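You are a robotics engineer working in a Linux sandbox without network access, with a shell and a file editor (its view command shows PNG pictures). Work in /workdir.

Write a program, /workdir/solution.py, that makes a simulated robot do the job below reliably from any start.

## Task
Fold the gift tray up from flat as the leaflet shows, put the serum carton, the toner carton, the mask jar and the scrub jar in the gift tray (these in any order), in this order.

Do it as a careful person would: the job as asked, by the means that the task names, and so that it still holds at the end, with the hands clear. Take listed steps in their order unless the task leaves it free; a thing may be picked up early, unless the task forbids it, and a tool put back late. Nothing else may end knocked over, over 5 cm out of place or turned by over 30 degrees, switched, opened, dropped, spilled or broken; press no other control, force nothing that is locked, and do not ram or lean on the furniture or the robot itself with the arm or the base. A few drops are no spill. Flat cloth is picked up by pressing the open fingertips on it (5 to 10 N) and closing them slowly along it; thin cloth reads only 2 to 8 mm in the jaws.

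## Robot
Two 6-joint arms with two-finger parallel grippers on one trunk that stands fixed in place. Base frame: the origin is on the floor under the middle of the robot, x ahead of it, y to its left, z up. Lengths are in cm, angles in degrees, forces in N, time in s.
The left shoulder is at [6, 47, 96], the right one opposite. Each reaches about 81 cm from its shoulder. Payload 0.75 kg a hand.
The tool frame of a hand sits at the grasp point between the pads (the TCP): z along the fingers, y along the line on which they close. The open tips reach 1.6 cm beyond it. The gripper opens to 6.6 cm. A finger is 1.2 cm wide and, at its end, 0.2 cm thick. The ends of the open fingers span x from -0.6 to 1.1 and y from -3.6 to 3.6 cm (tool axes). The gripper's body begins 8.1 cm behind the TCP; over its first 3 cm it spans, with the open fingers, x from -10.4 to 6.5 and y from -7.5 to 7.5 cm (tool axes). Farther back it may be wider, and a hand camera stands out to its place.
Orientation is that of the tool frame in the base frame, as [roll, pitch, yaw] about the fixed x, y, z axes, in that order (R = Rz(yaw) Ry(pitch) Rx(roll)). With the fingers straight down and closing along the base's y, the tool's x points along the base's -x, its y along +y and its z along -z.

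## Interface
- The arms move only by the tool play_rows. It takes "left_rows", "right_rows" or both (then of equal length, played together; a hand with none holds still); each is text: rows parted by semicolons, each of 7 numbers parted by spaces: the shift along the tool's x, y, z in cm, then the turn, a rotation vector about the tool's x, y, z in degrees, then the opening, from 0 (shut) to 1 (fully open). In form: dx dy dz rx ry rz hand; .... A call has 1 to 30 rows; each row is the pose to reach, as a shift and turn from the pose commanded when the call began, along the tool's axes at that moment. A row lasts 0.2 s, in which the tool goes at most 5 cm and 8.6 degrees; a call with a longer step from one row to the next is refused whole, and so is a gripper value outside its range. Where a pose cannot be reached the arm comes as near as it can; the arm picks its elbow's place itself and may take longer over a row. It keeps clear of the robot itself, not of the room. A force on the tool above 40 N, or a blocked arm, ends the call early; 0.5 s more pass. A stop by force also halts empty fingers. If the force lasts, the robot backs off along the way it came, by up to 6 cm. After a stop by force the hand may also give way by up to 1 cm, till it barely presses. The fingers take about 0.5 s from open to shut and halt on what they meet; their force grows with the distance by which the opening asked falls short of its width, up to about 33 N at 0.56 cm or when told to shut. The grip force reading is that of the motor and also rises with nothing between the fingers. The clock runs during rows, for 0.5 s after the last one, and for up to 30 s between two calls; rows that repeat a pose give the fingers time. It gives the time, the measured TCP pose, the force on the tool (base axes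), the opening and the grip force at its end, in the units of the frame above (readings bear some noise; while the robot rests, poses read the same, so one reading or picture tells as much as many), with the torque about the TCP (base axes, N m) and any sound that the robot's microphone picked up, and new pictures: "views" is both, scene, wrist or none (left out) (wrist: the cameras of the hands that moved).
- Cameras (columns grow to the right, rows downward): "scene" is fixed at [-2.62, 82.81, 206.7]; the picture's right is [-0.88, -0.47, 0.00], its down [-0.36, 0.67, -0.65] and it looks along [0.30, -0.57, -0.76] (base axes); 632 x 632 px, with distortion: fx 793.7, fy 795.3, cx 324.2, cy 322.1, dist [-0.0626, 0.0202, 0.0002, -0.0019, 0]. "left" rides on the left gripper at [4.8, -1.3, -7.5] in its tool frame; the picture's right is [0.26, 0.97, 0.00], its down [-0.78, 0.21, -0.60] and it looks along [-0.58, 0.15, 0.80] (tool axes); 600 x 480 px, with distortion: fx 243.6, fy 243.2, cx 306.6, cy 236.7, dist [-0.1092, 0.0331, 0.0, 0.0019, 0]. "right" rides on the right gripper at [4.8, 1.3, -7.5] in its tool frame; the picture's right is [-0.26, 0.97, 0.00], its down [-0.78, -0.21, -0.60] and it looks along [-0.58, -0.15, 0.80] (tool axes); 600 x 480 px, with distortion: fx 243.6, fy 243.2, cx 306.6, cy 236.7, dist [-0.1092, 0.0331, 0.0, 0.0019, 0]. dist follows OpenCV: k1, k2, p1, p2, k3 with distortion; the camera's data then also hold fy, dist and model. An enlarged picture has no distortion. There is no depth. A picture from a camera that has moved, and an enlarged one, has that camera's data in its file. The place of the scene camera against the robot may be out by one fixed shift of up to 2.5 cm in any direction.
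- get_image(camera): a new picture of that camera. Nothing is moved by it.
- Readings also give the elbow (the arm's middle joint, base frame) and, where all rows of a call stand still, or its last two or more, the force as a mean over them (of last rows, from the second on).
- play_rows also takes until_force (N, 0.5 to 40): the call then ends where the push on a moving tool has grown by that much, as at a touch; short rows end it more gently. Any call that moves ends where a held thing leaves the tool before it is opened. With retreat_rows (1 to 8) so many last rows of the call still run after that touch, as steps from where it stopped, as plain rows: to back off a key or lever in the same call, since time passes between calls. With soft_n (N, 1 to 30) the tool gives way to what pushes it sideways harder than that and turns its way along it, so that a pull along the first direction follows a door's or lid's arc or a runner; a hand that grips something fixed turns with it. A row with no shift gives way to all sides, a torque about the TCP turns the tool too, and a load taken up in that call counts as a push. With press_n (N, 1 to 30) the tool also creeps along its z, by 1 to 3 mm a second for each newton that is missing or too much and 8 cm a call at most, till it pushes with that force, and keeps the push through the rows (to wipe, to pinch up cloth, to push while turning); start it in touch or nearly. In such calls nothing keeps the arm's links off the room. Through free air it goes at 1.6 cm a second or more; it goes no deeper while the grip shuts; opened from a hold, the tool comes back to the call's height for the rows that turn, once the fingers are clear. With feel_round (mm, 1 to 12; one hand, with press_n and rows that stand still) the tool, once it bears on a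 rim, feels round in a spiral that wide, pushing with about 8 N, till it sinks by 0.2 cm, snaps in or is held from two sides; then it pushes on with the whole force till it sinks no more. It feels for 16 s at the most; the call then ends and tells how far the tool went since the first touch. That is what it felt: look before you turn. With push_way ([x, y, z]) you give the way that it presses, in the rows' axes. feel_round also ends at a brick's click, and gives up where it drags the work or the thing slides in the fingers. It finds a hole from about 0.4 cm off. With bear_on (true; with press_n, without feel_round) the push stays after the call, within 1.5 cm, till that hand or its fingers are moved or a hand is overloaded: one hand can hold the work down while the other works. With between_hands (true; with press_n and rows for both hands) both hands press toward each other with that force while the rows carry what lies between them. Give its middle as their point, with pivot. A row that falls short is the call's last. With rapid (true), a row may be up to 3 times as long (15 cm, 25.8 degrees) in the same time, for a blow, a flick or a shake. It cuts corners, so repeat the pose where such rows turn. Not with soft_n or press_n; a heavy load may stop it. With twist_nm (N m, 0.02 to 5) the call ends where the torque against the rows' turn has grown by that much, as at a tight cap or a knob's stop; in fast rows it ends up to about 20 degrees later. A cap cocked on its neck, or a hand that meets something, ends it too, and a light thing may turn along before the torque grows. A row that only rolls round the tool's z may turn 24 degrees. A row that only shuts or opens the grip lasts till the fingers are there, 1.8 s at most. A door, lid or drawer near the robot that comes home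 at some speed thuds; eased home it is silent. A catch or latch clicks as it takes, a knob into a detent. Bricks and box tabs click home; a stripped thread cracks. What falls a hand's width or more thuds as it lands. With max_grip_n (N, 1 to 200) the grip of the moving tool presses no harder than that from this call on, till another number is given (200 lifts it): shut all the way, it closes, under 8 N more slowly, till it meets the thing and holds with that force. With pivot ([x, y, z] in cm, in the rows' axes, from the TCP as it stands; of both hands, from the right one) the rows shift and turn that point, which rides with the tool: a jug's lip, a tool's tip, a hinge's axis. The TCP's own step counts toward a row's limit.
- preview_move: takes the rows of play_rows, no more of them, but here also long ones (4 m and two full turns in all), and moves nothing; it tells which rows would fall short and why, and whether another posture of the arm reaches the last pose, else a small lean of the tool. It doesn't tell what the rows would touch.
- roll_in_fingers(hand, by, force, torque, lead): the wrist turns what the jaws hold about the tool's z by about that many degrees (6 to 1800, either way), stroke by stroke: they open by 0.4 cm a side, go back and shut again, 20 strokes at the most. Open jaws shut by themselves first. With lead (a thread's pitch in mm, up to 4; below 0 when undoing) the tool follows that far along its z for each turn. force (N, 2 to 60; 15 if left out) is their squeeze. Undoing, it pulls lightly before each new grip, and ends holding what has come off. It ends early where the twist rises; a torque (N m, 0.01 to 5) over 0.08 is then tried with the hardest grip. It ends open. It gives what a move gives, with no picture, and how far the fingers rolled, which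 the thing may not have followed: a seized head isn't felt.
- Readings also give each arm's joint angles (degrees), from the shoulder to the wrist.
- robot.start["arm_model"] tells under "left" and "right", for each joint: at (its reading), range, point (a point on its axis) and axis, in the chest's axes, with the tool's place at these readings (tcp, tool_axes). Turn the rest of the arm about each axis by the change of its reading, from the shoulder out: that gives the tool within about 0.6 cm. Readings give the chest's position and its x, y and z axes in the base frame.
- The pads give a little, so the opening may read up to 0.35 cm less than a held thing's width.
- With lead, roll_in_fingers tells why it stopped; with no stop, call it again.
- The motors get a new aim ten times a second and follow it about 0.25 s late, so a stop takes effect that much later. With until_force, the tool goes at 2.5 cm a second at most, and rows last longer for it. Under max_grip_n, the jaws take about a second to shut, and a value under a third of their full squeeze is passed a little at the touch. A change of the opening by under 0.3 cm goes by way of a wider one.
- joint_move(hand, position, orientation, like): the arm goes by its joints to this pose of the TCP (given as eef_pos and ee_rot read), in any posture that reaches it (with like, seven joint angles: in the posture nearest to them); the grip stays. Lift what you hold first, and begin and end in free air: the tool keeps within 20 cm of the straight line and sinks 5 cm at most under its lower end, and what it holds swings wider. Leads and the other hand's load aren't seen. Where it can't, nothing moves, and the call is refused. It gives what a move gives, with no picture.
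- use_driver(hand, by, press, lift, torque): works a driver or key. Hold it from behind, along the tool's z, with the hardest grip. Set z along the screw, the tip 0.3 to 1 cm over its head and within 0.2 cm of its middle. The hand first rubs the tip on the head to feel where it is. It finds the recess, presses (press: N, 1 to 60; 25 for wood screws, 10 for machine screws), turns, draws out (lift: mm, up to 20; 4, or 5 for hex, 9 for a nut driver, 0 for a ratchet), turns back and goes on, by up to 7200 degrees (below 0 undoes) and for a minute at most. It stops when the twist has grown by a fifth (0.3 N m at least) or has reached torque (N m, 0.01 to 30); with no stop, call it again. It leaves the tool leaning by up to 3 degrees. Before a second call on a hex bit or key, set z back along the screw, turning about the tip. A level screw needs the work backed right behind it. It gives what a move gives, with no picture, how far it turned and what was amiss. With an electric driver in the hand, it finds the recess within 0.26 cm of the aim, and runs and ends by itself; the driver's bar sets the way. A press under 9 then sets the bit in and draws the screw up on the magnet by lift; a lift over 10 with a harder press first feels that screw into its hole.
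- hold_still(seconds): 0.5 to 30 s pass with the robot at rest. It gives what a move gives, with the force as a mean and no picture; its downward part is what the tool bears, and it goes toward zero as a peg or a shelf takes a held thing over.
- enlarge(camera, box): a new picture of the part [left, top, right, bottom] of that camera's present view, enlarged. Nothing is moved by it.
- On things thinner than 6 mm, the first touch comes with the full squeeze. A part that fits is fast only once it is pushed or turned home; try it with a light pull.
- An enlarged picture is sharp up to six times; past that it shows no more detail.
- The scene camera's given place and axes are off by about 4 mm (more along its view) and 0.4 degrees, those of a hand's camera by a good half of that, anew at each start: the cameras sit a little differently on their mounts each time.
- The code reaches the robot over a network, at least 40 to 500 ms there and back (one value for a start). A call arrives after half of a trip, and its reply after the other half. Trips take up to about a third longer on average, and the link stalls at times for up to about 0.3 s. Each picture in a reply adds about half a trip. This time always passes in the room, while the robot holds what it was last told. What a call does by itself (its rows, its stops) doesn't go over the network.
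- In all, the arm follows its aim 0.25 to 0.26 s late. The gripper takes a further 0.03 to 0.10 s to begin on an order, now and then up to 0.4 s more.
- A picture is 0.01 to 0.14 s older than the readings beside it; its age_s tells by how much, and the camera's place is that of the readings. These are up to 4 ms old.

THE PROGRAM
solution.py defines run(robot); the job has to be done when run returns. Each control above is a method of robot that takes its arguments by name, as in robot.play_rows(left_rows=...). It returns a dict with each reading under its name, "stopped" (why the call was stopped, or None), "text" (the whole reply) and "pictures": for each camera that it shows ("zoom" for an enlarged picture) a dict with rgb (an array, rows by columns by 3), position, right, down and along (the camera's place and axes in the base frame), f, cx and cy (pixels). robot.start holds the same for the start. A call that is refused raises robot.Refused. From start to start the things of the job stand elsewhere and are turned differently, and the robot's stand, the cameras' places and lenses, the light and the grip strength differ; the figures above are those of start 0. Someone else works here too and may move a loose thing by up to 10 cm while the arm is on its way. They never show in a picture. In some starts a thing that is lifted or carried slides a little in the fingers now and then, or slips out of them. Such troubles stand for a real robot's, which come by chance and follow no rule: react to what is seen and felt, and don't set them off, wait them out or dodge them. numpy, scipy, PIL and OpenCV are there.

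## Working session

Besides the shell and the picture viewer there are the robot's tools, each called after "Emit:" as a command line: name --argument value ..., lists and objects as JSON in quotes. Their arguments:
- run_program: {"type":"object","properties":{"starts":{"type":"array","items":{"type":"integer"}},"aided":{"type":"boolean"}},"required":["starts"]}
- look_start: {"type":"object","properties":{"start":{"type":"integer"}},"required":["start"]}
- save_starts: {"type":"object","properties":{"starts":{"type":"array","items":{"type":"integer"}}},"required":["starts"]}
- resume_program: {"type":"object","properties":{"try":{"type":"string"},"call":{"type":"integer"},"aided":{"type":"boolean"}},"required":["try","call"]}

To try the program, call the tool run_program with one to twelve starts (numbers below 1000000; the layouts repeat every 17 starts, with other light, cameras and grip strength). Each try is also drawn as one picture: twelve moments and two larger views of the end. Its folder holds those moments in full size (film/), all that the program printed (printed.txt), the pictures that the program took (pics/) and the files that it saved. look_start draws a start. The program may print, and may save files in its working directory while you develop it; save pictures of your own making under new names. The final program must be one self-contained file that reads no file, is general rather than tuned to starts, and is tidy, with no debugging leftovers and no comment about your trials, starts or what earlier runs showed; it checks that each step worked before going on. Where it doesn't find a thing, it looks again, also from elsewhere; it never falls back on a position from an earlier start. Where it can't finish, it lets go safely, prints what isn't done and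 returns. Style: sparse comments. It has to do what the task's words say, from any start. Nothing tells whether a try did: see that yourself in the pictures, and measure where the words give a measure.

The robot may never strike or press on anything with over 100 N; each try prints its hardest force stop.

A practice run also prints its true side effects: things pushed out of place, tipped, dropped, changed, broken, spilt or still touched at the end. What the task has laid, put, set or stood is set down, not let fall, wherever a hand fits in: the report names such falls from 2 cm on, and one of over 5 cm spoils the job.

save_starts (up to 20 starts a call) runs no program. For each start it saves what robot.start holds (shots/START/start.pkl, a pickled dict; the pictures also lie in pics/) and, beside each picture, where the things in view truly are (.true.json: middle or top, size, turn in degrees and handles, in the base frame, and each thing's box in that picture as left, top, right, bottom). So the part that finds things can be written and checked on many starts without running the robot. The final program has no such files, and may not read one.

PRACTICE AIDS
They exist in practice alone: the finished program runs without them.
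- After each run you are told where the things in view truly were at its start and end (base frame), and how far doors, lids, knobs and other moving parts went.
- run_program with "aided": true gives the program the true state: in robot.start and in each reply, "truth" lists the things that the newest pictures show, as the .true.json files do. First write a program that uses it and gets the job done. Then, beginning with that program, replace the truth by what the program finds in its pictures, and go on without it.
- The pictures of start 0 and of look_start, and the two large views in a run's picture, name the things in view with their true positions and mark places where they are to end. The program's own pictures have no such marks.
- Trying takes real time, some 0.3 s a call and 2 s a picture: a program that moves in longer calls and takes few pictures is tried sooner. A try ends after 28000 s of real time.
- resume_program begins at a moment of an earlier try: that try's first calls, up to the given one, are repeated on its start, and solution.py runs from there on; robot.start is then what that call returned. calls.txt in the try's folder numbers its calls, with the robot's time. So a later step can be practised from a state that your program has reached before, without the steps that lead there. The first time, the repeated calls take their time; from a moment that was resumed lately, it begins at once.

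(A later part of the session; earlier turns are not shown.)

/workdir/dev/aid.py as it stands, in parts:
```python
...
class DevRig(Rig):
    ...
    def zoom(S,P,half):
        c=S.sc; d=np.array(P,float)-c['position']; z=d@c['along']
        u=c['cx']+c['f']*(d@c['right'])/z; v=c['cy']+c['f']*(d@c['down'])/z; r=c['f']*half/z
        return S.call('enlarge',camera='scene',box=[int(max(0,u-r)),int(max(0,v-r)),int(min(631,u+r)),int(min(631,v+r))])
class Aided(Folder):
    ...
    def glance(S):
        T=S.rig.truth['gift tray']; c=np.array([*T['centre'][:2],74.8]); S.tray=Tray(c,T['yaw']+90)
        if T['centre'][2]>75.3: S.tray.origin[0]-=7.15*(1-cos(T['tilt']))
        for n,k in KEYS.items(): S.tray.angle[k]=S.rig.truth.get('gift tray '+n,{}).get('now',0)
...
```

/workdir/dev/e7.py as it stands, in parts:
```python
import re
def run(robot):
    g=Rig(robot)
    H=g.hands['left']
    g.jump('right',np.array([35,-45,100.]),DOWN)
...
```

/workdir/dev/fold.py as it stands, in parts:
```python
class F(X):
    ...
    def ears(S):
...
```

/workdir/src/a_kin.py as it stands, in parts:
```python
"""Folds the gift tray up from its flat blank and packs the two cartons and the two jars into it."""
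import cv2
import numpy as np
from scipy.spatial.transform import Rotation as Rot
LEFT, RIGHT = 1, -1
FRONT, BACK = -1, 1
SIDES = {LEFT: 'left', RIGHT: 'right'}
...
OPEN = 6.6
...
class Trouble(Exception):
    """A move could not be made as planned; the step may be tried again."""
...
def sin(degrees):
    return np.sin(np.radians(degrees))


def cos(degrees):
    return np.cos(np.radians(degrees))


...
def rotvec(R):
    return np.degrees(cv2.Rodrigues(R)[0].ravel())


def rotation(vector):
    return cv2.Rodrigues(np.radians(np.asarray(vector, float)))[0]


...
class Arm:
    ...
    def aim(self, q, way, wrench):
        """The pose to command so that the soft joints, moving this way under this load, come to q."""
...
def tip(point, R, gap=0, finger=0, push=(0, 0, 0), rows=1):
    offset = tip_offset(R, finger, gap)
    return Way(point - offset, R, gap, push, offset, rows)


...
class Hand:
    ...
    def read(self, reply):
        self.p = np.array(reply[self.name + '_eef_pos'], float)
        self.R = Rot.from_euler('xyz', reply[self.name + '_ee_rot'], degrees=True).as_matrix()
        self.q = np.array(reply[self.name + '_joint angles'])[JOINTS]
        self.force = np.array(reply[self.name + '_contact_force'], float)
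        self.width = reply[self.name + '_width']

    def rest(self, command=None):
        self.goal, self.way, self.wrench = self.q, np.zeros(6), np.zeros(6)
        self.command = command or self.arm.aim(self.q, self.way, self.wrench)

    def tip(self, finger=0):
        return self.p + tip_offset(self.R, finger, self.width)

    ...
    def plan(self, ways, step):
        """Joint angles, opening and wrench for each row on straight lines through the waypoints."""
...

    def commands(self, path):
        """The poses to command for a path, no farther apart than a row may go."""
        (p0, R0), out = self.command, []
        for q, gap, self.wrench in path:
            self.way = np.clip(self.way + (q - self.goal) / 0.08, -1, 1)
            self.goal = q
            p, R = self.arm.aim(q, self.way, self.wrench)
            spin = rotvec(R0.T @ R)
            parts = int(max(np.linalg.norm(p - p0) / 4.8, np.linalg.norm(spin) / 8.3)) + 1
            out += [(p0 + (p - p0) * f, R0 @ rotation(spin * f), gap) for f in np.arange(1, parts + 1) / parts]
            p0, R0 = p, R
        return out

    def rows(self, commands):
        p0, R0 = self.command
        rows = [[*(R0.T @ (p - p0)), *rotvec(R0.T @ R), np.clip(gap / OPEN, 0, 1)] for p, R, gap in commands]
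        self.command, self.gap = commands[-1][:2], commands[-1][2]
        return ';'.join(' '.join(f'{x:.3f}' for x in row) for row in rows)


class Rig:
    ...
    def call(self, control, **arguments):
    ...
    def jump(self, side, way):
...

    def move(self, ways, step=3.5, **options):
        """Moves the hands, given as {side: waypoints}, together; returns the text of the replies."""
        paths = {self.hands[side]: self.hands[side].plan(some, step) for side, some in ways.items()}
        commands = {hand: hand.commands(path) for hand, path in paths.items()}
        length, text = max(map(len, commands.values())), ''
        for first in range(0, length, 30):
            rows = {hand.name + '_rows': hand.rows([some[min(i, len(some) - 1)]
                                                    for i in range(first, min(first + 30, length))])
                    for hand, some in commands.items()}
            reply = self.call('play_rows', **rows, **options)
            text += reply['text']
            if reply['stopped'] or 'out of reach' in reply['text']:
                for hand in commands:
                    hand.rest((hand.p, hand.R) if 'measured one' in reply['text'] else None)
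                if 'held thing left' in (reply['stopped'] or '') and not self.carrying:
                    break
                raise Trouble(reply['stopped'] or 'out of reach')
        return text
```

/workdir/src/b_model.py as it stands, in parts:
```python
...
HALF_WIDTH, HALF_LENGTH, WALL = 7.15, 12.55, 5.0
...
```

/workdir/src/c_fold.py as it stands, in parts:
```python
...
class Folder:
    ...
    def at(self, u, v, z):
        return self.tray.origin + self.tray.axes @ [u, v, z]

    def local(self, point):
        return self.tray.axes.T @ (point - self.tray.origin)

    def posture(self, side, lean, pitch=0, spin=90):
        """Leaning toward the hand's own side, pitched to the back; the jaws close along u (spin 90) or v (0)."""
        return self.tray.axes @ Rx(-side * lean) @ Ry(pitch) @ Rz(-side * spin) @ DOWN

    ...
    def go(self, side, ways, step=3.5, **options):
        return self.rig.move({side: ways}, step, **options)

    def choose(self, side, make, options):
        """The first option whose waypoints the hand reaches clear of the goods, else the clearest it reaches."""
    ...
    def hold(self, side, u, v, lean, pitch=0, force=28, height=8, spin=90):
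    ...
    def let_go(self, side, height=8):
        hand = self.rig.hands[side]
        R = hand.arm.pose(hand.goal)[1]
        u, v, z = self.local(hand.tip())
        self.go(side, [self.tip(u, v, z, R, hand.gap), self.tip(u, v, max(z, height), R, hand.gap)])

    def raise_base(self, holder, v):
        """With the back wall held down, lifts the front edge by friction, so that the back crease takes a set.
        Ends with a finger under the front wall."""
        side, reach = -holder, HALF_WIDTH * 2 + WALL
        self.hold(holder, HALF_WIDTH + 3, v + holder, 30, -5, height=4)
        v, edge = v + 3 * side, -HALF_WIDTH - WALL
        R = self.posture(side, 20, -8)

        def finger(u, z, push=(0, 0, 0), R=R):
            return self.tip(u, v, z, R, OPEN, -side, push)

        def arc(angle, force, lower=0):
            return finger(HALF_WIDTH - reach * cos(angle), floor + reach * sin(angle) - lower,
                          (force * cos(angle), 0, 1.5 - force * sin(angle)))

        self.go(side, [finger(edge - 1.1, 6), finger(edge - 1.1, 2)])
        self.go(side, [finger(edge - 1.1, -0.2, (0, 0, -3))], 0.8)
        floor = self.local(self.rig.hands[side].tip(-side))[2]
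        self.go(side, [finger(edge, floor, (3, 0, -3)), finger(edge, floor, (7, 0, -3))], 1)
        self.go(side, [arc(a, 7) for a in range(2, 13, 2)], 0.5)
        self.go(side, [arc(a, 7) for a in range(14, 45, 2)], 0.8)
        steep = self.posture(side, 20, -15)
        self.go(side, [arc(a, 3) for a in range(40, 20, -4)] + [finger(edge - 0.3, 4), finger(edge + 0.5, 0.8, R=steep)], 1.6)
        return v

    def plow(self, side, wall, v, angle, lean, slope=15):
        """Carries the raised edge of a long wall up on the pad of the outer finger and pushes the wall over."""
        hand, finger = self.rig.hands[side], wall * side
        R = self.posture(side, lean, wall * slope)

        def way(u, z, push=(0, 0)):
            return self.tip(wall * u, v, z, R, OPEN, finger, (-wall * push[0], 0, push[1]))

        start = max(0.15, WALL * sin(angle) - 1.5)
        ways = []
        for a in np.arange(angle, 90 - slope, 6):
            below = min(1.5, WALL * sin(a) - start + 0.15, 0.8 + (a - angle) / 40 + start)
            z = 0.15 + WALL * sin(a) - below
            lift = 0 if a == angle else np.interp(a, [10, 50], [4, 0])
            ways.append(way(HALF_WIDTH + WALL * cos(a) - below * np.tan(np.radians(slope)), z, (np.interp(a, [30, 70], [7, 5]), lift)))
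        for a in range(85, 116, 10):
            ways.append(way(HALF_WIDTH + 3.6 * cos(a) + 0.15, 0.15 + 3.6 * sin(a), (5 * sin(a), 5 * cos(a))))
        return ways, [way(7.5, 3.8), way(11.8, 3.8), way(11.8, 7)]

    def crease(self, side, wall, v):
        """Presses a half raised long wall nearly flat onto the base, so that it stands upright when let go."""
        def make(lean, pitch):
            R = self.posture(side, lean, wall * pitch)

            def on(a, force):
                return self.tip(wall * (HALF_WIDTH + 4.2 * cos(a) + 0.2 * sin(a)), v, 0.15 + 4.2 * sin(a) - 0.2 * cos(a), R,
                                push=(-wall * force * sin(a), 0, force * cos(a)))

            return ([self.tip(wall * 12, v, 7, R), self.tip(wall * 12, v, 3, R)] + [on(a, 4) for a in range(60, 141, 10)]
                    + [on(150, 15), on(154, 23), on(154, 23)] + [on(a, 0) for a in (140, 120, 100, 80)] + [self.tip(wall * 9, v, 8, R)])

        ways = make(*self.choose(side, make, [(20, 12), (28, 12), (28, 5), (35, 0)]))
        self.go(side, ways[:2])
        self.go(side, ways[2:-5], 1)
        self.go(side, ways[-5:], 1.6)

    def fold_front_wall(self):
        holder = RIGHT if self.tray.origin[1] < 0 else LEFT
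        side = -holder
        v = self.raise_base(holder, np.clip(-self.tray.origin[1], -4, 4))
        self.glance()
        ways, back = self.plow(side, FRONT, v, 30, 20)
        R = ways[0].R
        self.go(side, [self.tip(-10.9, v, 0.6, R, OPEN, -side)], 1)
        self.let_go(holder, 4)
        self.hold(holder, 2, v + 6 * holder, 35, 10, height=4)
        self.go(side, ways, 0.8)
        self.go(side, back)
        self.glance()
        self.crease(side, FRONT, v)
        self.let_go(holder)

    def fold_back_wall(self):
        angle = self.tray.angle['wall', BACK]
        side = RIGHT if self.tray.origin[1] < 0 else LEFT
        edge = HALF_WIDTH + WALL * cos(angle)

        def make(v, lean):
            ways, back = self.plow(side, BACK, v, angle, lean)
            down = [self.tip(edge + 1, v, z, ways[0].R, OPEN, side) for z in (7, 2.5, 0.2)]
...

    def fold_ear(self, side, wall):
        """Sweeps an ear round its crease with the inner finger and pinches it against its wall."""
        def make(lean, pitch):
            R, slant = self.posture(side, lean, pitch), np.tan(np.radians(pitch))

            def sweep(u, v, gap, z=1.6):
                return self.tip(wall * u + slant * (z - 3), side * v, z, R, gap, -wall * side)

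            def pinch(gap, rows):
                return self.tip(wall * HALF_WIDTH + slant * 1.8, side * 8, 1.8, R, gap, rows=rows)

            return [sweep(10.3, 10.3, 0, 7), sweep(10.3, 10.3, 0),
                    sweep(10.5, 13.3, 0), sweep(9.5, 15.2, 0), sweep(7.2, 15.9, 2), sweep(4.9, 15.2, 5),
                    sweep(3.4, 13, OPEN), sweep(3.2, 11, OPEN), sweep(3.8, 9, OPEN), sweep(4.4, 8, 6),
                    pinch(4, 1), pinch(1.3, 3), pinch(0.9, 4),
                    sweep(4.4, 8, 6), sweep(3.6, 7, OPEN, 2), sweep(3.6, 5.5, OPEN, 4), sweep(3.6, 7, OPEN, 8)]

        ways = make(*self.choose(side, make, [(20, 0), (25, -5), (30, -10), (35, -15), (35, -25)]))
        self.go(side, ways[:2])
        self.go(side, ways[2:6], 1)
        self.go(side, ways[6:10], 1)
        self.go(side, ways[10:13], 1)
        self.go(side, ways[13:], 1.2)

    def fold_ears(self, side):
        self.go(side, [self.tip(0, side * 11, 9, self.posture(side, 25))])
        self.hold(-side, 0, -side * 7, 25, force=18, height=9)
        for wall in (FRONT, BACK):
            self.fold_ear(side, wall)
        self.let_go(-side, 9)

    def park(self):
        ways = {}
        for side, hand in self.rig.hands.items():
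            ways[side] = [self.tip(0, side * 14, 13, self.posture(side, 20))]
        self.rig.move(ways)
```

```bash
cd /workdir; python3 - <<'E'
s=open('src/a_kin.py').read()
a=s.index("    def commands(self, path):"); b=s.index("    def rows(self, commands):")
s=s[:a]+'''    def commands(self, path):
        out = []
        for q, gap, self.wrench in path:
            self.way = np.clip(self.way + (q - self.goal) / 0.08, -1, 1)
            self.goal = q
            out.append((*self.arm.aim(q, self.way, self.wrench), gap))
        return out

    def spaced(self, commands):
        """The same commands, no farther apart than a row may go."""
        (p0, R0), out = self.command, []
        for p, R, gap in commands:
            spin = rotvec(R0.T @ R)
            parts = int(max(np.linalg.norm(p - p0) / 4.8, np.linalg.norm(spin) / 8.3)) + 1
            out += [(p0 + (p - p0) * f, R0 @ rotation(spin * f), gap) for f in np.arange(1, parts + 1) / parts]
            p0, R0 = p, R
        return out

'''+s[b:]
a=s.index("    def move(self, ways, step=3.5, **options):")
s=s[:a]+'''    def move(self, ways, step=3.5, **options):
        """Moves the hands, given as {side: waypoints}, together; returns the text of the replies."""
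        paths = {self.hands[side]: self.hands[side].plan(some, step) for side, some in ways.items()}
        todo, text = {hand: hand.commands(path) for hand, path in paths.items()}, ''
        while any(todo.values()):
            todo = {hand: hand.spaced(some) for hand, some in todo.items() if some}
            count = min(30, max(map(len, todo.values())))
            rows = {hand.name + '_rows': hand.rows((some + some[-1:] * count)[:count]) for hand, some in todo.items()}
            reply = self.call('play_rows', **rows, **options)
            text += reply['text']
            stop = reply['stopped'] or ('out of reach' if 'out of reach' in reply['text'] else '')
            reset = 'measured one' in reply['text']
            if 'held thing left' in stop and not self.carrying:
                count = int(re.search(r'row (\\d+)', stop)[1])
                for hand in todo:
                    hand.command = (hand.p, hand.R) if reset else hand.command
            elif stop:
                for hand in todo:
                    hand.rest((hand.p, hand.R) if reset else None)
                raise Trouble(stop)
            todo = {hand: some[count:] for hand, some in todo.items()}
        return text
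'''
s=s.replace("import cv2\n","import re\n\nimport cv2\n")
open('src/a_kin.py','w').write(s)

s=open('src/c_fold.py').read()
a=s.index("    def raise_base("); b=s.index("    def plow(")
s=s[:a]+'''    def start_long_walls(self):
        """With the back wall held down, lifts the blank by its front edge, takes the front wall in the jaws
        and bends it as the base comes down, so that both long creases take a set."""
        holder = RIGHT if self.tray.origin[1] < 0 else LEFT
        side, v = -holder, np.clip(-self.tray.origin[1], -4, 4)
        self.hold(holder, HALF_WIDTH + 3.3, v + holder, 30, 0, spin=0, height=4)
        v, edge, reach = v + 3 * side, -HALF_WIDTH - WALL, HALF_WIDTH * 2 + WALL

        def finger(u, z, push=(0, 0, 0), slope=8):
            return self.tip(u, v, z, self.posture(side, 20, -slope), OPEN, -side, push)

        def arc(angle, force, below=0, slope=8):
            return finger(HALF_WIDTH - reach * cos(angle) + below * sin(slope), floor + reach * sin(angle) - below * cos(slope),
                          (force * cos(angle), 0, 1.5 - force * sin(angle)), slope)

        def jaws(base, wall, gap, rows=1):
            u, z = HALF_WIDTH * (1 - 2 * cos(base)) - 2.2 * cos(wall), 0.15 + 2 * HALF_WIDTH * sin(base) + 2.2 * sin(wall)
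            return self.tip(u, v, z, self.posture(side, 20, wall - 90), gap, rows=rows)

        self.go(side, [finger(edge - 1.1, 6), finger(edge - 1.1, 2)])
        self.go(side, [finger(edge - 1.1, -0.2, (0, 0, -3))], 0.8)
        floor = self.local(self.rig.hands[side].tip(-side))[2]
        self.go(side, [finger(edge, floor, (3, 0, -3)), finger(edge, floor, (7, 0, -3))], 1)
        self.go(side, [arc(a, 7) for a in range(2, 13, 2)], 0.5)
        self.go(side, [arc(a, 7) for a in range(14, 41, 2)], 0.8)
        self.go(side, [arc(44, 5, 0.5, 10), arc(48, 3, 1.5, 14), arc(51, 2, 2.3, 18), arc(54, 2, 2.8, 20)], 0.7)
        self.go(side, [jaws(54, 70, 0.6, 6), jaws(54, 70, 0.6)])
        self.go(side, [jaws(b, w, 0.6) for b, w in ((50, 80), (42, 92), (32, 104), (20, 115))], 1)
        self.go(side, [jaws(22, 90, 0.6), jaws(24, 72, 0.6), jaws(24, 72, 4, 3)], 1)
        self.go(side, [self.tip(-8.5, v, 14, self.posture(side, 20, -15), 4)])
        self.let_go(holder, 6)

'''+s[b:]
a=s.index("    def crease("); b=s.index("    def fold_ear(")
s=s[:a]+'''    def crease(self, side, wall, v):
        """Presses a half raised long wall nearly flat onto the base, so that it stands upright when let go."""
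        def make(lean, pitch):
            R = self.posture(side, lean, wall * pitch)

            def on(a, force, rows=1):
                return self.tip(wall * (HALF_WIDTH + 4.2 * cos(a) + 0.2 * sin(a)), v, 0.15 + 4.2 * sin(a) - 0.2 * cos(a), R,
                                push=(-wall * force * sin(a), 0, force * cos(a)), rows=rows)

            return ([self.tip(wall * 12.8, v, 7, R), self.tip(wall * 12.8, v, 2, R)] + [on(a, 4) for a in range(40, 141, 10)]
                    + [on(150, 15), on(156, 29), on(157, 29, 3)] + [on(a, 0) for a in (140, 120, 100, 80)] + [self.tip(wall * 9, v, 8, R)])

        ways = make(*self.choose(side, make, [(20, 12), (28, 12), (28, 5), (35, 0)]))
        self.go(side, ways[:2])
        self.go(side, ways[2:-5], 1)
        self.go(side, ways[-5:], 1.6)

    def fold_wall(self, wall):
        angle = self.tray.angle['wall', wall]
        side = wall * (RIGHT if self.tray.origin[1] < 0 else LEFT)
        edge = HALF_WIDTH + WALL * cos(angle)

        def make(v, lean):
            ways, back = self.plow(side, wall, v, angle, lean)
            down = [self.tip(wall * (edge + 1), v, z, ways[0].R, OPEN, wall * side) for z in (7, 2.5, 0.2)]
            return down + ways + back

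        v, lean = self.choose(side, make, [(side * v, lean) for v in (6, 9, 3, 0, 11, -3) for lean in (20, 30)])
        ways = make(v, lean)
        self.hold(-side, -2 * wall, v - 6 * side, 35, -10 * wall)
        if angle < 38:
            self.go(side, ways[:2])
            self.go(side, ways[2:4], 0.8)
            self.go(side, ways[4:-3], 0.8)
            self.go(side, ways[-3:])
        self.glance()
        self.crease(side, wall, v)
        self.let_go(-side)

'''+s[b:]
s=s.replace("sweep(10.3, 10.3, 0, 7), sweep(10.3, 10.3, 0),","sweep(10.3, 8.5, 0, 7), sweep(10.3, 8.5, 0),")
s=s.replace("pinch(4, 1), pinch(1.3, 3), pinch(0.9, 4),","pinch(4, 1), pinch(2, 3), pinch(2, 2),")
open('src/c_fold.py','w').write(s)
E
cat > dev/e22.py <<'E'
def run(robot):
    S=Aided(robot)
    for s in SIDES: S.rig.jump(s,S.tip(0,s*14,14,S.posture(s,20)))
    S.start_long_walls()
    for w in (FRONT,BACK):
        S.park(); S.glance(); S.fold_wall(w)
    for s in (-1,1):
        S.park(); S.glance(); S.fold_ears(s)
    S.park(); S.rig.zoom(S.at(0,0,3),25)
E
./mk2 dev/e22.py; cat dev/k1.py dev/fake.py
```

```text
for i in range(17):
    r=FakeRobot(i)
    for t in r.start['truth']:
        if t['name']=='gift tray' and t['centre'][0]>44: t['centre'][0]=42.5
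        if t['name']=='gift tray back wall': t['now']=15
    S=Aided(r,FakeRig); S.tray.angle['wall',1]=15
    try:
        for s in SIDES: S.rig.jump(s,S.tip(0,s*12,14,S.posture(s,25)))
        S.fold_front_wall(); S.tray.angle['wall',1]=15; S.fold_back_wall(); S.fold_ears(-1); S.fold_ears(1)
    except Trouble as e:
        import traceback; print(i,S.tray.origin,e,[f.name for f in traceback.extract_tb(e.__traceback__)][1:4])
for k,v in FakeRig.low.items(): print(k,np.round(v,1))
import sys,json,pickle,glob
from scipy.spatial import cKDTree
class FakeRobot:
    class Refused(Exception): pass
    def __init__(S,i):
        S.start=pickle.load(open(f'/workdir/shots/{i}/start.pkl','rb'))
        S.start['truth']=[t for f in glob.glob(f'/workdir/shots/{i}/pics/*.true.json') for t in json.load(open(f))['things']]
class FakeRig(DevRig):
    low={}
    def put(S,H,q,gap):
        H.q=H.goal=q; H.p,H.R=H.arm.pose(q); H.width=H.gap=gap
    def jump(S,side,way):
        H=S.hands[side]; q=H.arm.solve(way.p,way.R,H.arm.at)
        if q is None: raise Trouble('jump')
        S.put(H,q,H.gap)
    def call(S,*a,**k): return {}
    def move(S,ways,step=3.5,**o):
        f=sys._getframe(1)
        while f.f_code.co_name in('go',): f=f.f_back
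        name=f.f_back.f_code.co_name+'.'+f.f_code.co_name
        paths={s:S.hands[s].plan(w,step) for s,w in ways.items()}
        for i in range(max(map(len,paths.values()))):
            for s,p in paths.items():
                q,gap,w=p[min(i,len(p)-1)]; S.put(S.hands[s],q,gap)
            if i%2: continue
            A,B=[hand_points(H.p,H.R,H.gap) for H in S.hands.values()]
            d=cKDTree(A).query(B)[0].min(); q5=min(S.hands[s].q[4] for s in ways)
            x=min((P[P[:,2]<96][:,0].min() if (P[:,2]<96).any() else 99) for P in (A,B))
            o=S.low.get(name,(99,99,99)); S.low[name]=(min(o[0],d),min(o[1],q5),min(o[2],x))
        return ''
```

Emit:
run_program --starts '[7]' --aided true

```text
start 7: the program ran to its end; ended at 168 s after 74 calls; force stops 0; side effects: none; picture: runs/039_start7/film.png
truly, at the start (base frame, cm): gift tray middle [38.6, -2.1, 74.9], turned -90.0 degrees; serum carton middle [33.0, 35.6, 76.3], turned 27.0 degrees; gift tray inside top [39.0, -2.1, 75.1], turned -90.0 degrees; toner carton middle [47.7, -38.5, 76.5], turned -43.0 degrees; mask jar middle [48.2, 32.8, 76.8], turned -82.0 degrees; scrub jar middle [52.5, -24.9, 76.8], turned -165.0 degrees; gift tray right outer wall middle [38.7, -17.2, 74.9], turned to 0.0 degrees (shut 90.0, open 0.0); gift tray right wall top middle [38.7, -20.1, 74.9], turned to -0.0 degrees (shut 90.0, open 0.0); gift tray right inner wall middle [38.8, -22.9, 74.9], turned to 0.0 degrees (shut 90.0, open 0.0); gift tray right front ear middle [29.1, -17.6, 74.9], turned to 0.0 degrees (shut 90.0, open 0.0); gift tray right back ear middle [48.3, -17.4, 74.9], turned to 0.0 degrees (shut 90.0, open 0.0); gift tray left front ear middle [28.9,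 13.3, 74.9], turned to 0.0 degrees (shut 90.0, open 0.0); gift tray left outer wall middle [38.5, 13.1, 74.9], turned to 0.0 degrees (shut 90.0, open 0.0); gift tray left wall top middle [38.4, 16.0, 74.9], turned to -0.0 degrees (shut 90.0, open 0.0); blue work board middle [40.6, -2.1, 74.4], turned -90.0 degrees; gift tray left inner wall middle [38.4, 18.8, 74.9], turned to -0.0 degrees (shut 90.0, open 0.0)
truly, at the end (base frame, cm): gift tray middle [38.6, -2.8, 74.9], turned -91.0 degrees; serum carton middle [33.0, 35.6, 76.3], turned 26.0 degrees; gift tray inside top [39.0, -2.8, 75.1], turned -91.0 degrees; toner carton middle [47.6, -38.7, 76.5], turned -42.0 degrees; mask jar middle [48.2, 32.7, 76.8], turned -82.0 degrees; scrub jar middle [52.4, -24.9, 76.8], turned -165.0 degrees; gift tray right back ear middle [42.8, -15.4, 78.0], turned to 86.0 degrees (shut 90.0, open 0.0); gift tray right front ear middle [33.8, -15.1, 77.9], turned to 87.7 degrees (shut 90.0, open 0.0); gift tray left front ear middle [34.4, 9.7, 77.9], turned to 87.2 degrees (shut 90.0, open 0.0); gift tray left back ear middle [43.4, 9.5, 78.0], turned to 87.2 degrees (shut 90.0, open 0.0); gift tray right outer wall middle [38.2, -18.0, 75.0], turned to 0.1 degrees (shut 90.0, open 0.0); gift tray left outer wall middle [38.9, 12.3, 75.0], turned to 0.0 degrees (shut 90.0, open 0.0); gift tray right wall top middle [38.2, -20.8, 75.0], turned to 0.0 degrees (shut 90.0, open 0.0); gift tray left wall top middle [39.0, 15.2, 75.0], turned to -0.1 degrees (shut 90.0, open 0.0); gift tray right inner wall middle [38.1, -23.7, 75.0], turned to 0.0 degrees (shut 90.0, open 0.0); gift tray left inner wall middle [39.1, 18.1, 75.0], turned to -0.0 degrees (shut 90.0, open 0.0)
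truly, parts that move: gift tray right outer wall turns from 90 (shut) to 0 (open) degrees: 0 at the start, 0 to 2.2 on the way, 0.1 at the end; gift tray right wall top turns from 90 (shut) to 0 (open) degrees: -0 at the start, -0 to 0.1 on the way, 0 at the end; gift tray right inner wall turns from 90 (shut) to 0 (open) degrees: 0 at the start, 0 to 0 on the way, 0 at the end; gift tray right front ear turns from 90 (shut) to 0 (open) degrees: 0 at the start, -76.3 to 160.6 on the way, 87.7 at the end; gift tray right back ear turns from 90 (shut) to 0 (open) degrees: 0 at the start, -77.9 to 166 on the way, 86 at the end; gift tray left front ear turns from 90 (shut) to 0 (open) degrees: 0 at the start, -76.3 to 163 on the way, 87.2 at the end; gift tray left outer wall turns from 90 (shut) to 0 (open) degrees: 0 at the start, 0 to 2.6 on the way, 0 at the end; gift tray left wall top turns from 90 (shut) to 0 (open) degrees: -0 at the start, -0.1 to -0 on the way, -0.1 at the end
l [-0.1 13.9 13. ] e[-0.1 -0.1  0. ] F[ 5. -5. -2.] q5=53 bw=83 fw=83 lbe=-38 lfe=-36 rbe=88 rfe=88 T38.6,-2.7,-1
[57] park r [ -0.  -13.9  12.8] e[-0.   0.1 -0.1] F[ 4.  4. -1.] q5=49 bw=83 fw=83 lbe=-38 lfe=-36 rbe=88 rfe=88 T38.6,-2.7,-1
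[58] fold_ears l [ 0.1 10.9  9.3] e[ 0.1 -0.1  0.3] F[ 2. -1.  1.] q5=44 bw=83 fw=83 lbe=-38 lfe=-36 rbe=88 rfe=88 T38.6,-2.7,-1
[59] hold r [-0.1 -6.7  2.5] e[-0.1  0.3  0. ] F[2. 1. 2.] q5=34 bw=83 fw=83 lbe=-38 lfe=-36 rbe=88 rfe=88 T38.6,-2.7,-1
[60] hold r [-0.3 -7.2  0.2] e[-0.3 -0.2 -0.1] F[-2. -3. 12.] q5=32 bw=83 fw=83 lbe=-38 lfe=-36 rbe=88 rfe=88 T38.6,-2.7,-1
[61] hold r [-0.4 -7.4  0.3] e[-0.1 -0.2 -0.2] F[6. 8. 9.] q5=31 bw=83 fw=83 lbe=-38 lfe=-36 rbe=88 rfe=88 T38.6,-2.7,-1
[62] fold_ear l [-10.3   8.4   1.8] e[ 0.  -0.1  0.2] F[ 0. -1.  2.] q5=29 bw=83 fw=83 lbe=-38 lfe=-36 rbe=88 rfe=88 T38.6,-2.7,-1
[63] fold_ear l [-10.   15.1   1.7][-5.  15.1  1.7] e[-0.1 -0.1  0.1] F[-4.  3.  2.] q5=28 bw=83 fw=92 lbe=-38 lfe=56 rbe=88 rfe=88 T38.6,-2.7,-1
[64] fold_ear l [-10.4   8.1   1.6][-4.3  8.1  1.6] e[ 0.   0.1 -0. ] F[-4.  5.  1.] q5=32 bw=83 fw=83 lbe=-38 lfe=148 rbe=88 rfe=88 T38.6,-2.7,-1
[65] fold_ear l [-8.   8.   1.9][-6.   8.   1.9] e[0.1 0.  0.1] F[-2.  0. -1.] q5=33 bw=83 fw=80 lbe=-38 lfe=163 rbe=88 rfe=88 T38.6,-2.7,-1
[66] fold_ear l [-10.1   6.9   8.1][-3.6  6.9  8.1] e[ 0.1 -0.1  0.1] F[ 4. -6. -2.] q5=42 bw=83 fw=79 lbe=-38 lfe=87 rbe=88 rfe=88 T38.6,-2.7,-1
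[67] fold_ear l [10.2  9.2  1.1] e[-0.1  0.7 -0.5] F[-6.  6.  1.] q5=56 bw=83 fw=79 lbe=-38 lfe=87 rbe=88 rfe=88 T38.6,-2.8,-1
[68] fold_ear l [ 5.  15.4  1.7][10.  15.4  1.7] e[0.1 0.2 0.1] F[ 8. -4. -3.] q5=46 bw=83 fw=79 lbe=48 lfe=87 rbe=88 rfe=88 T38.6,-2.8,-1
[69] fold_ear l [4.4 8.1 1.5][10.4  8.   1.5] e[ 0.   0.  -0.1] F[-7.  7.  2.] q5=52 bw=83 fw=79 lbe=148 lfe=87 rbe=88 rfe=88 T38.6,-2.8,-1
[70] fold_ear l [6.  8.  1.6][8.  8.  1.6] e[-0.2 -0.  -0.2] F[ 7. -6. -4.] q5=51 bw=79 fw=79 lbe=163 lfe=87 rbe=88 rfe=88 T38.6,-2.8,-1
[71] fold_ear l [3.6 7.  7.9][10.2  7.   7.9] e[-0.   0.  -0.1] F[ 7. -6. -1.] q5=58 bw=78 fw=79 lbe=87 lfe=87 rbe=88 rfe=88 T38.6,-2.8,-1
[72] let_go r [-0.5 -7.6  9.1] e[ 0.1 -0.   0.1] F[-1. -1. -4.] q5=42 bw=79 fw=79 lbe=87 lfe=87 rbe=86 rfe=88 T38.6,-2.8,-1
[73] park l [-0.1 13.8 13. ] e[-0.1 -0.2  0. ] F[ 5. -5. -0.] q5=52 bw=79 fw=79 lbe=87 lfe=87 rbe=86 rfe=88 T38.6,-2.8,-1
[73] park r [  0.2 -13.9  12.9] e[ 0.2  0.1 -0.1] F[ 6.  4. -0.] q5=49 bw=79 fw=79 lbe=87 lfe=87 rbe=86 rfe=88 T38.6,-2.8,-1
```

```bash
cd /workdir; head -58 runs/039_start7/printed.txt | grep -v "park\|let_go" | cut -c1-150
```

```text
[3] hold r [10.1  0.8  1.9] e[-0.3 -0.3 -0.6] F[-7. -7.  2.] q5=51  T38.6,-2.1,0
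[4] hold r [10.3  0.6  0.1] e[-0.2 -0.4 -0.1] F[-11.  -9.  14.] q5=50  T38.6,-2.1,0
[5] hold r [10.1  0.1  0.2] e[-0.2 -0.3 -0.1] F[10. 17. 22.] q5=48  T38.6,-2.1,0
[6] start_long_walls l [-13.4   5.1   2.1][-6.9  5.4  2.9] e[-0.1  0.   0.1] F[ 1. -2.  2.] q5=24  T38.6,-2.1,0
[7] start_long_walls l [-13.5   5.4  -0.1][-7.   5.6  0.8] e[-0.3  0.2  0.1] F[-2.  5.  9.] q5=21  T38.6,-2.1,0
[8] start_long_walls l [-12.5   5.1  -0.1][-6.   5.1  1. ] e[-0.4 -0.2  0.1] F[-15.   8.  12.] q5=22  T38.6,-2.2,0
[9] start_long_walls l [-12.    5.1   3.6][-5.5  5.2  4.7] e[-0.3 -0.2 -0.2] F[-12.   0.  -3.] q5=27 bw=10 fw=2 T38.8,-2.2,0
[10] start_long_walls l [-7.7  5.  12.3][-1.2  5.  13.5] e[-0.2 -0.2  0.2] F[-9. -2.  2.] q5=42 bw=38 fw=4 T40.4,-2.3,0
[11] start_long_walls l [-4.5  4.5 13.2][ 1.7  5.  15.3] e[-1.2 -0.7  0.3] F[-3.  4. -1.] q5=38 bw=17 fw=12 low=3 row=2 T39.2,-2.5,0
[12] start_long_walls l [-2.3  5.1 13.7][-1.7  5.1 13.9] e[ 0. -0.  0.] F[ 5. -7. -0.] q5=37 bw=10 fw=12 low=2 row=2 T38.9,-2.5,0
[13] start_long_walls l [-5.8  5.2  7.1][-5.2  5.1  6.8] e[-0.1  0.  -0.1] F[-6.  5.  1.] q5=72 bw=10 fw=12 low=2 row=2 T38.9,-2.6,0
[14] start_long_walls l [-8.4  4.9  7.5][-4.6  5.4  8.7] e[0.1 0.  0.1] F[ 3. -5. -2.] q5=28 bw=10 fw=12 low=2 row=2 T38.9,-2.6,0
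[15] start_long_walls l [-10.5   4.8  13.3][-6.6  5.2 14.3] e[-0.1 -0.1 -0.2] F[ 0.  0. -3.] q5=38 bw=10 fw=12 low=2 row=2 T38.9,-2.6,0
[18] hold r [ 1.5 -0.3  1.9] e[-0.5 -0.3 -0.6] F[-5. -5.  2.] q5=50 bw=13 fw=12 T38.8,-2.6,0
[19] hold r [ 1.8 -0.6 -0. ] e[-0.2 -0.6 -0.3] F[-7. -6. 12.] q5=48 bw=13 fw=12 T38.8,-2.6,0
[20] hold r [ 1.7 -1.1  0. ] e[-0.2 -0.3 -0.4] F[ 6. 18. 22.] q5=46 bw=13 fw=12 T38.8,-2.6,0
[21] fold_wall l [-13.1   6.1   2.5][-6.8  6.7  4.1] e[-0.1  0.1  0. ] F[ 0. -1.  2.] q5=20 bw=13 fw=12 T38.8,-2.7,0
[22] fold_wall l [-12.1   6.2  -0. ][-5.7  6.6  1.7] e[-0.3  0.1 -0.2] F[-14.  10.   5.] q5=18 bw=13 fw=12 T38.9,-2.7,0
[23] fold_wall l [-6.   5.9  3.3][0.4 6.3 5.1] e[-0.2 -0.2 -0. ] F[-10.   5.   3.] q5=25 bw=13 fw=111 T39.0,-2.9,-1
[24] fold_wall l [-11.9   5.9   6.9][-5.5  6.5  8.5] e[-0.1 -0.1 -0.1] F[ 0.  1. -1.] q5=28 bw=13 fw=55 T39.0,-2.9,-1
[25] crease l [-12.8   6.1   2. ] e[-0.   0.1  0. ] F[ 0. -2.  1.] q5=19 bw=13 fw=55 T39.0,-2.9,-1
[26] crease l [-3.4  6.   1.6] e[-0.1 -0.  -0.4] F[-11.  -7.  18.] q5=25 bw=13 fw=160 lfe=-76 rfe=-76 T39.0,-2.9,-1
[27] crease l [-9.   6.1  7.9] e[ 0.   0.1 -0.1] F[ 2.  1. -4.] q5=30 bw=13 fw=85 lfe=-37 rfe=-37 T39.0,-2.9,-1
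[30] hold l [-2.2 -0.1  2.7] e[-0.2 -0.1  0.2] F[ 0. -1.  2.] q5=19 bw=13 fw=85 lfe=-37 rfe=-37 T39.0,-2.9,-1
[31] hold l [-2.4  0.2  0.1] e[-0.4  0.2 -0.2] F[-5.  8. 12.] q5=17 bw=13 fw=85 lfe=-37 rfe=-37 T39.0,-2.9,-1
[32] hold l [-2.7  0.6  0.1] e[-0.3  0.4 -0.4] F[  9. -12.  14.] q5=17 bw=13 fw=85 lfe=-37 rfe=-37 T39.0,-2.9,-1
[33] fold_wall r [12.6 -6.3  2. ][ 6.3 -6.8  3.7] e[-0.4 -0.3 -0.4] F[-8. -5.  1.] q5=76 bw=13 fw=85 lfe=-37 rfe=-37 T39.0,-2.9,-1
[34] fold_wall r [11.3 -5.9  1. ][ 4.9 -6.4  2.8] e[-0.4  0.1  0.7] F[16.  2. -0.] q5=72 bw=28 fw=85 lfe=-37 rfe=-37 T38.9,-2.9,-1
[35] fold_wall r [ 5.6 -5.9  3.5][-0.7 -6.4  5.2] e[-0.1  0.1  0.1] F[13.  5. -2.] q5=65 bw=111 fw=85 lfe=-37 rfe=-37 T38.8,-2.9,-1
[36] fold_wall r [12.  -6.1  7.1][ 5.6 -6.7  8.7] e[ 0.2 -0.1  0.1] F[ 5.  3. -2.] q5=78 bw=55 fw=85 lfe=-37 rfe=-37 T38.8,-2.9,-1
[37] crease r [12.5 -6.4  1.4] e[-0.3 -0.3 -0.6] F[-12.  -6.   2.] q5=77 bw=55 fw=85 lfe=-37 rfe=-37 T38.8,-2.9,-1
[38] crease r [ 2.5 -6.   1.5] e[-0.9  0.1 -0.5] F[20. 13. 20.] q5=59 bw=161 fw=85 lbe=-77 lfe=-37 rbe=-77 rfe=-37 T38.7,-2.9,-1
[39] crease r [ 8.9 -6.   7.9] e[-0.1  0.  -0.1] F[-1.  0. -3.] q5=74 bw=85 fw=85 lbe=-77 lfe=-37 rbe=-38 rfe=-37 T38.7,-2.9,-1
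[42] fold_ears r [ -0.1 -10.8   8.9] e[-0.1  0.2 -0.1] F[-0.  1.  2.] q5=41 bw=85 fw=85 lbe=-38 lfe=-37 rbe=-38 rfe=-37 T38.7,-2.9,-1
[43] hold l [-0.1  7.1  2.5] e[-0.1  0.1 -0. ] F[ 1. -0.  2.] q5=38 bw=85 fw=85 lbe=-38 lfe=-37 rbe=-38 rfe=-37 T38.7,-2.9,-1
[44] hold l [-0.3  7.5  0.1] e[-0.3  0.4 -0.2] F[-1.  3. 10.] q5=36 bw=85 fw=85 lbe=-38 lfe=-37 rbe=-38 rfe=-37 T38.7,-2.9,-1
[45] hold l [-0.4  7.9  0.1] e[-0.2  0.4 -0.4] F[ 5. -9.  8.] q5=36 bw=85 fw=85 lbe=-38 lfe=-37 rbe=-38 rfe=-37 T38.7,-2.8,-1
[46] fold_ear r [-10.4  -8.5   1.4] e[-0.1  0.  -0.2] F[1. 1. 2.] q5=24 bw=85 fw=85 lbe=-38 lfe=-37 rbe=-38 rfe=-37 T38.7,-2.8,-1
[47] fold_ear r [ -5.1 -15.2   1.5][-10.  -15.2   1.5] e[-0.2  0.  -0.1] F[-4. -4.  1.] q5=25 bw=85 fw=91 lbe=-38 lfe=-37 rbe=-38 rfe=52 T38.7,-2.8,-1
[48] fold_ear r [-4.3 -8.1  1.6][-10.3  -8.2   1.6] e[ 0.1 -0.1 -0. ] F[-3. -6.  2.] q5=28 bw=85 fw=83 lbe=-38 lfe=-37 rbe=-38 rfe=142 T38.7,-2.8,-1
[49] fold_ear r [-6.  -7.9  1.9][-8.  -7.9  1.9] e[0.2 0.1 0.1] F[ 1.  0. -2.] q5=28 bw=85 fw=85 lbe=-38 lfe=-37 rbe=-38 rfe=161 T38.7,-2.8,-1
[50] fold_ear r [-3.6 -6.9  7.9][-10.2  -6.9   7.9] e[-0.   0.1 -0.1] F[ 4.  5. -2.] q5=37 bw=85 fw=83 lbe=-38 lfe=-37 rbe=-38 rfe=88 T38.7,-2.7,-1
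[51] fold_ear r [10.4 -8.7  1.6] e[ 0.1 -0.2 -0. ] F[2. 2. 2.] q5=49 bw=85 fw=83 lbe=-38 lfe=-36 rbe=-38 rfe=88 T38.7,-2.7,-1
[52] fold_ear r [ 10.1 -15.4   1.7][  5.1 -15.4   1.7] e[ 0.2 -0.2  0.1] F[ 7.  2. -2.] q5=42 bw=88 fw=83 lbe=-38 lfe=-36 rbe=47 rfe=88 T38.7,-2.7,-1
[53] fold_ear r [10.3 -8.1  1.5][ 4.3 -8.2  1.5] e[-0.1 -0.1 -0.1] F[-7. -5.  1.] q5=45 bw=83 fw=83 lbe=-38 lfe=-36 rbe=146 rfe=88 T38.7,-2.7,-1
[54] fold_ear r [ 8.  -8.   1.7][ 6.  -8.   1.7] e[-0.2 -0.  -0.1] F[ 6.  4. -3.] q5=45 bw=83 fw=83 lbe=-38 lfe=-36 rbe=166 rfe=88 T38.7,-2.7,-1
[55] fold_ear r [10.2 -7.   8. ][ 3.7 -7.   8. ] e[ 0. -0. -0.] F[ 6.  4. -3.] q5=52 bw=83 fw=83 lbe=-38 lfe=-36 rbe=88 rfe=88 T38.6,-2.7,-1
```

```bash
cd /workdir; python3 - <<'E'
s=open('src/c_fold.py').read()
s=s.replace("""        self.go(side, [arc(44, 5, 0.5, 10), arc(48, 3, 1.5, 14), arc(51, 2, 2.3, 18), arc(54, 2, 2.8, 20)], 0.7)
""","""        self.go(side, [arc(a, 3) for a in range(40, 20, -4)] + [finger(edge - 1, 4.5), finger(edge - 0.5, 0.7, slope=15)], 1.6)
        self.go(side, [arc(10, 4, 2.8, 15)] + [arc(a, 4, 2.8, np.interp(a, [10, 40], [15, 20])) for a in range(14, 55, 4)], 0.9)
""")
s=s.replace("on(157, 29, 3)]","on(157, 29, 30)]")
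s=s.replace("""sweep(3.4, 13, OPEN), sweep(3.2, 11, OPEN), sweep(3.8, 9, OPEN), sweep(4.4, 8, 6),
                    pinch(4, 1), pinch(2, 3), pinch(2, 2),
                    sweep(4.4, 8, 6), sweep(3.6, 7, OPEN, 2), sweep(3.6, 5.5, OPEN, 4), sweep(3.6, 7, OPEN, 8)]""",
"""sweep(3.4, 13, 5), sweep(3.2, 11, 4.9), sweep(3.8, 9, 4.3), sweep(4.4, 8, 3.7),
                    pinch(2.4, 1), pinch(2, 2), pinch(2, 1),
                    sweep(4.4, 8, 3.7), sweep(3.2, 7, 5, 2), sweep(3, 5.5, 5.5, 4), sweep(3.4, 7, 6, 8)]""")
s=s.replace("    def park(self):",'''    def end_way(self, side, v, z, lean, gap, finger, push=(0, 0), rows=1):
        """A fingertip over the tray's middle line, with the jaws closing along it; push is inward and upward."""
        return self.tip(0, side * v, z, self.posture(side, lean, 0, 0), gap, finger * side, (0, -side * push[0], push[1]), rows)

    def raise_flap(self, side):
        """Lifts the edge of an end flap by friction, scoops it up and stands the flap against the ears."""
        def way(v, z, lean, push=(0, 0)):
            return self.end_way(side, v, z, lean, OPEN, 1, push)

        def carry(a, below, lean, force):
            return way(HALF_LENGTH + 10.5 * cos(a) - below * sin(lean), 0.1 + 10.5 * sin(a) - below * cos(lean), lean, (force, 1))

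        def on(a, r, lean):
            return way(HALF_LENGTH + r * cos(a) + 0.2 * sin(a), 0.15 + r * sin(a) - 0.2 * cos(a), lean)

        self.go(side, [way(24.3, 7, 10), way(24.3, 2.5, 10)])
        self.go(side, [way(24.3, -0.2, 10, (0, -3))], 0.8)
        floor = self.local(self.rig.hands[side].tip(side))[2]
        self.go(side, [way(23.15, floor, 10, (3, -3)), way(23.15, floor, 10, (7, -3))], 1)
        self.go(side, [way(17.7 + 5.45 * cos(a), floor + 5.45 * sin(a), 10, (7, 1.5)) for a in range(4, 25, 4)], 0.5)
        self.go(side, [carry(14, 0.4, 18, 5), carry(16, 0.9, 26, 4), carry(18, 1.4, 34, 3)], 0.5)
        self.go(side, [carry(25, 2, 40, 2), carry(35, 2.5, 40, 2), carry(45, 2.5, 40, 2), on(55, 7.5, 38), on(70, 7, 32), on(82, 7, 25)], 0.8)
        self.go(side, [on(60, 8, 25), on(35, 9, 25), way(25, 5, 25), way(27, 12, 20)], 1.5)

    def roll_over(self, side):
        def inner(v, z, lean, gap, push=(0, 0), rows=1):
            return self.end_way(side, v, z, lean, gap, -1, push, rows)

        def on(a, r, lean):
            return inner(HALF_LENGTH + r * cos(a) + 0.2 * sin(a), 0.15 + r * sin(a) - 0.2 * cos(a), lean, 0)

        self.go(side, [inner(24, 12, 20, 0), inner(24, 5, 25, 0)])
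        self.go(side, [on(40, 8.5, 25), on(60, 8.3, 25), on(75, 8.3, 25), on(88, 8.3, 25)], 0.8)
        self.go(side, [inner(11.6, 8.3, 25, 2), inner(10.4, 7.8, 25, 4, (1, -1)), inner(9.5, 6.7, 22, 5, (0, -2))], 0.6)
        for a in [(9.9, 5.9, 20, 4.4, (-1, -2)), (9.6, 5.0, 18, 4.2, (-1, -2)), (9.3, 4.3, 15, 4.2, (-1, -3)), (9.3, 3.6, 12, 4, (-1, -3)),
                  (9.7, 2.9, 8, 3.5, (-1, -2)), (10.3, 2.4, 4, 2.8, (0, -2)), (11, 2, 2, 2, (0, -1)), (11.6, 1.8, 0, 1.2, (0, 0), 3),
                  (11.9, 1.8, 0, 0.6, (0, 0), 4)]:
            self.go(side, [inner(*a)], 0.5)
        self.go(side, [inner(10.5, 1.8, 0, 3.6, rows=3), inner(10.5, 9, 0, 3.6)])

    def fold_end(self, side):
        self.rig.jump(-side, self.tip(0, -side * 6, 12, self.posture(-side, 15, 0, 0)))
        self.rig.jump(side, self.end_way(side, 25, 12, 10, OPEN, 1))
        self.hold(-side, 0, -side * 2, 15, spin=0)
        self.glance()
        self.raise_flap(side)
        self.glance()
        self.roll_over(side)
        self.let_go(-side, 9)

    def park(self):''')
open('src/c_fold.py','w').write(s)
E
cat > dev/e22.py <<'E'
def run(robot):
    S=Aided(robot)
    for s in SIDES: S.rig.jump(s,S.tip(0,s*14,14,S.posture(s,20)))
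    S.start_long_walls()
    for w in (FRONT,BACK):
        S.park(); S.glance(); S.fold_wall(w)
    for s in (-1,1):
        S.park(); S.glance(); S.fold_ears(s)
    for s in (-1,1):
        S.glance(); S.fold_end(s)
    S.park(); S.rig.zoom(S.at(0,0,3),25)
E
./mk2 dev/e22.py
```

```text
(no output)
```

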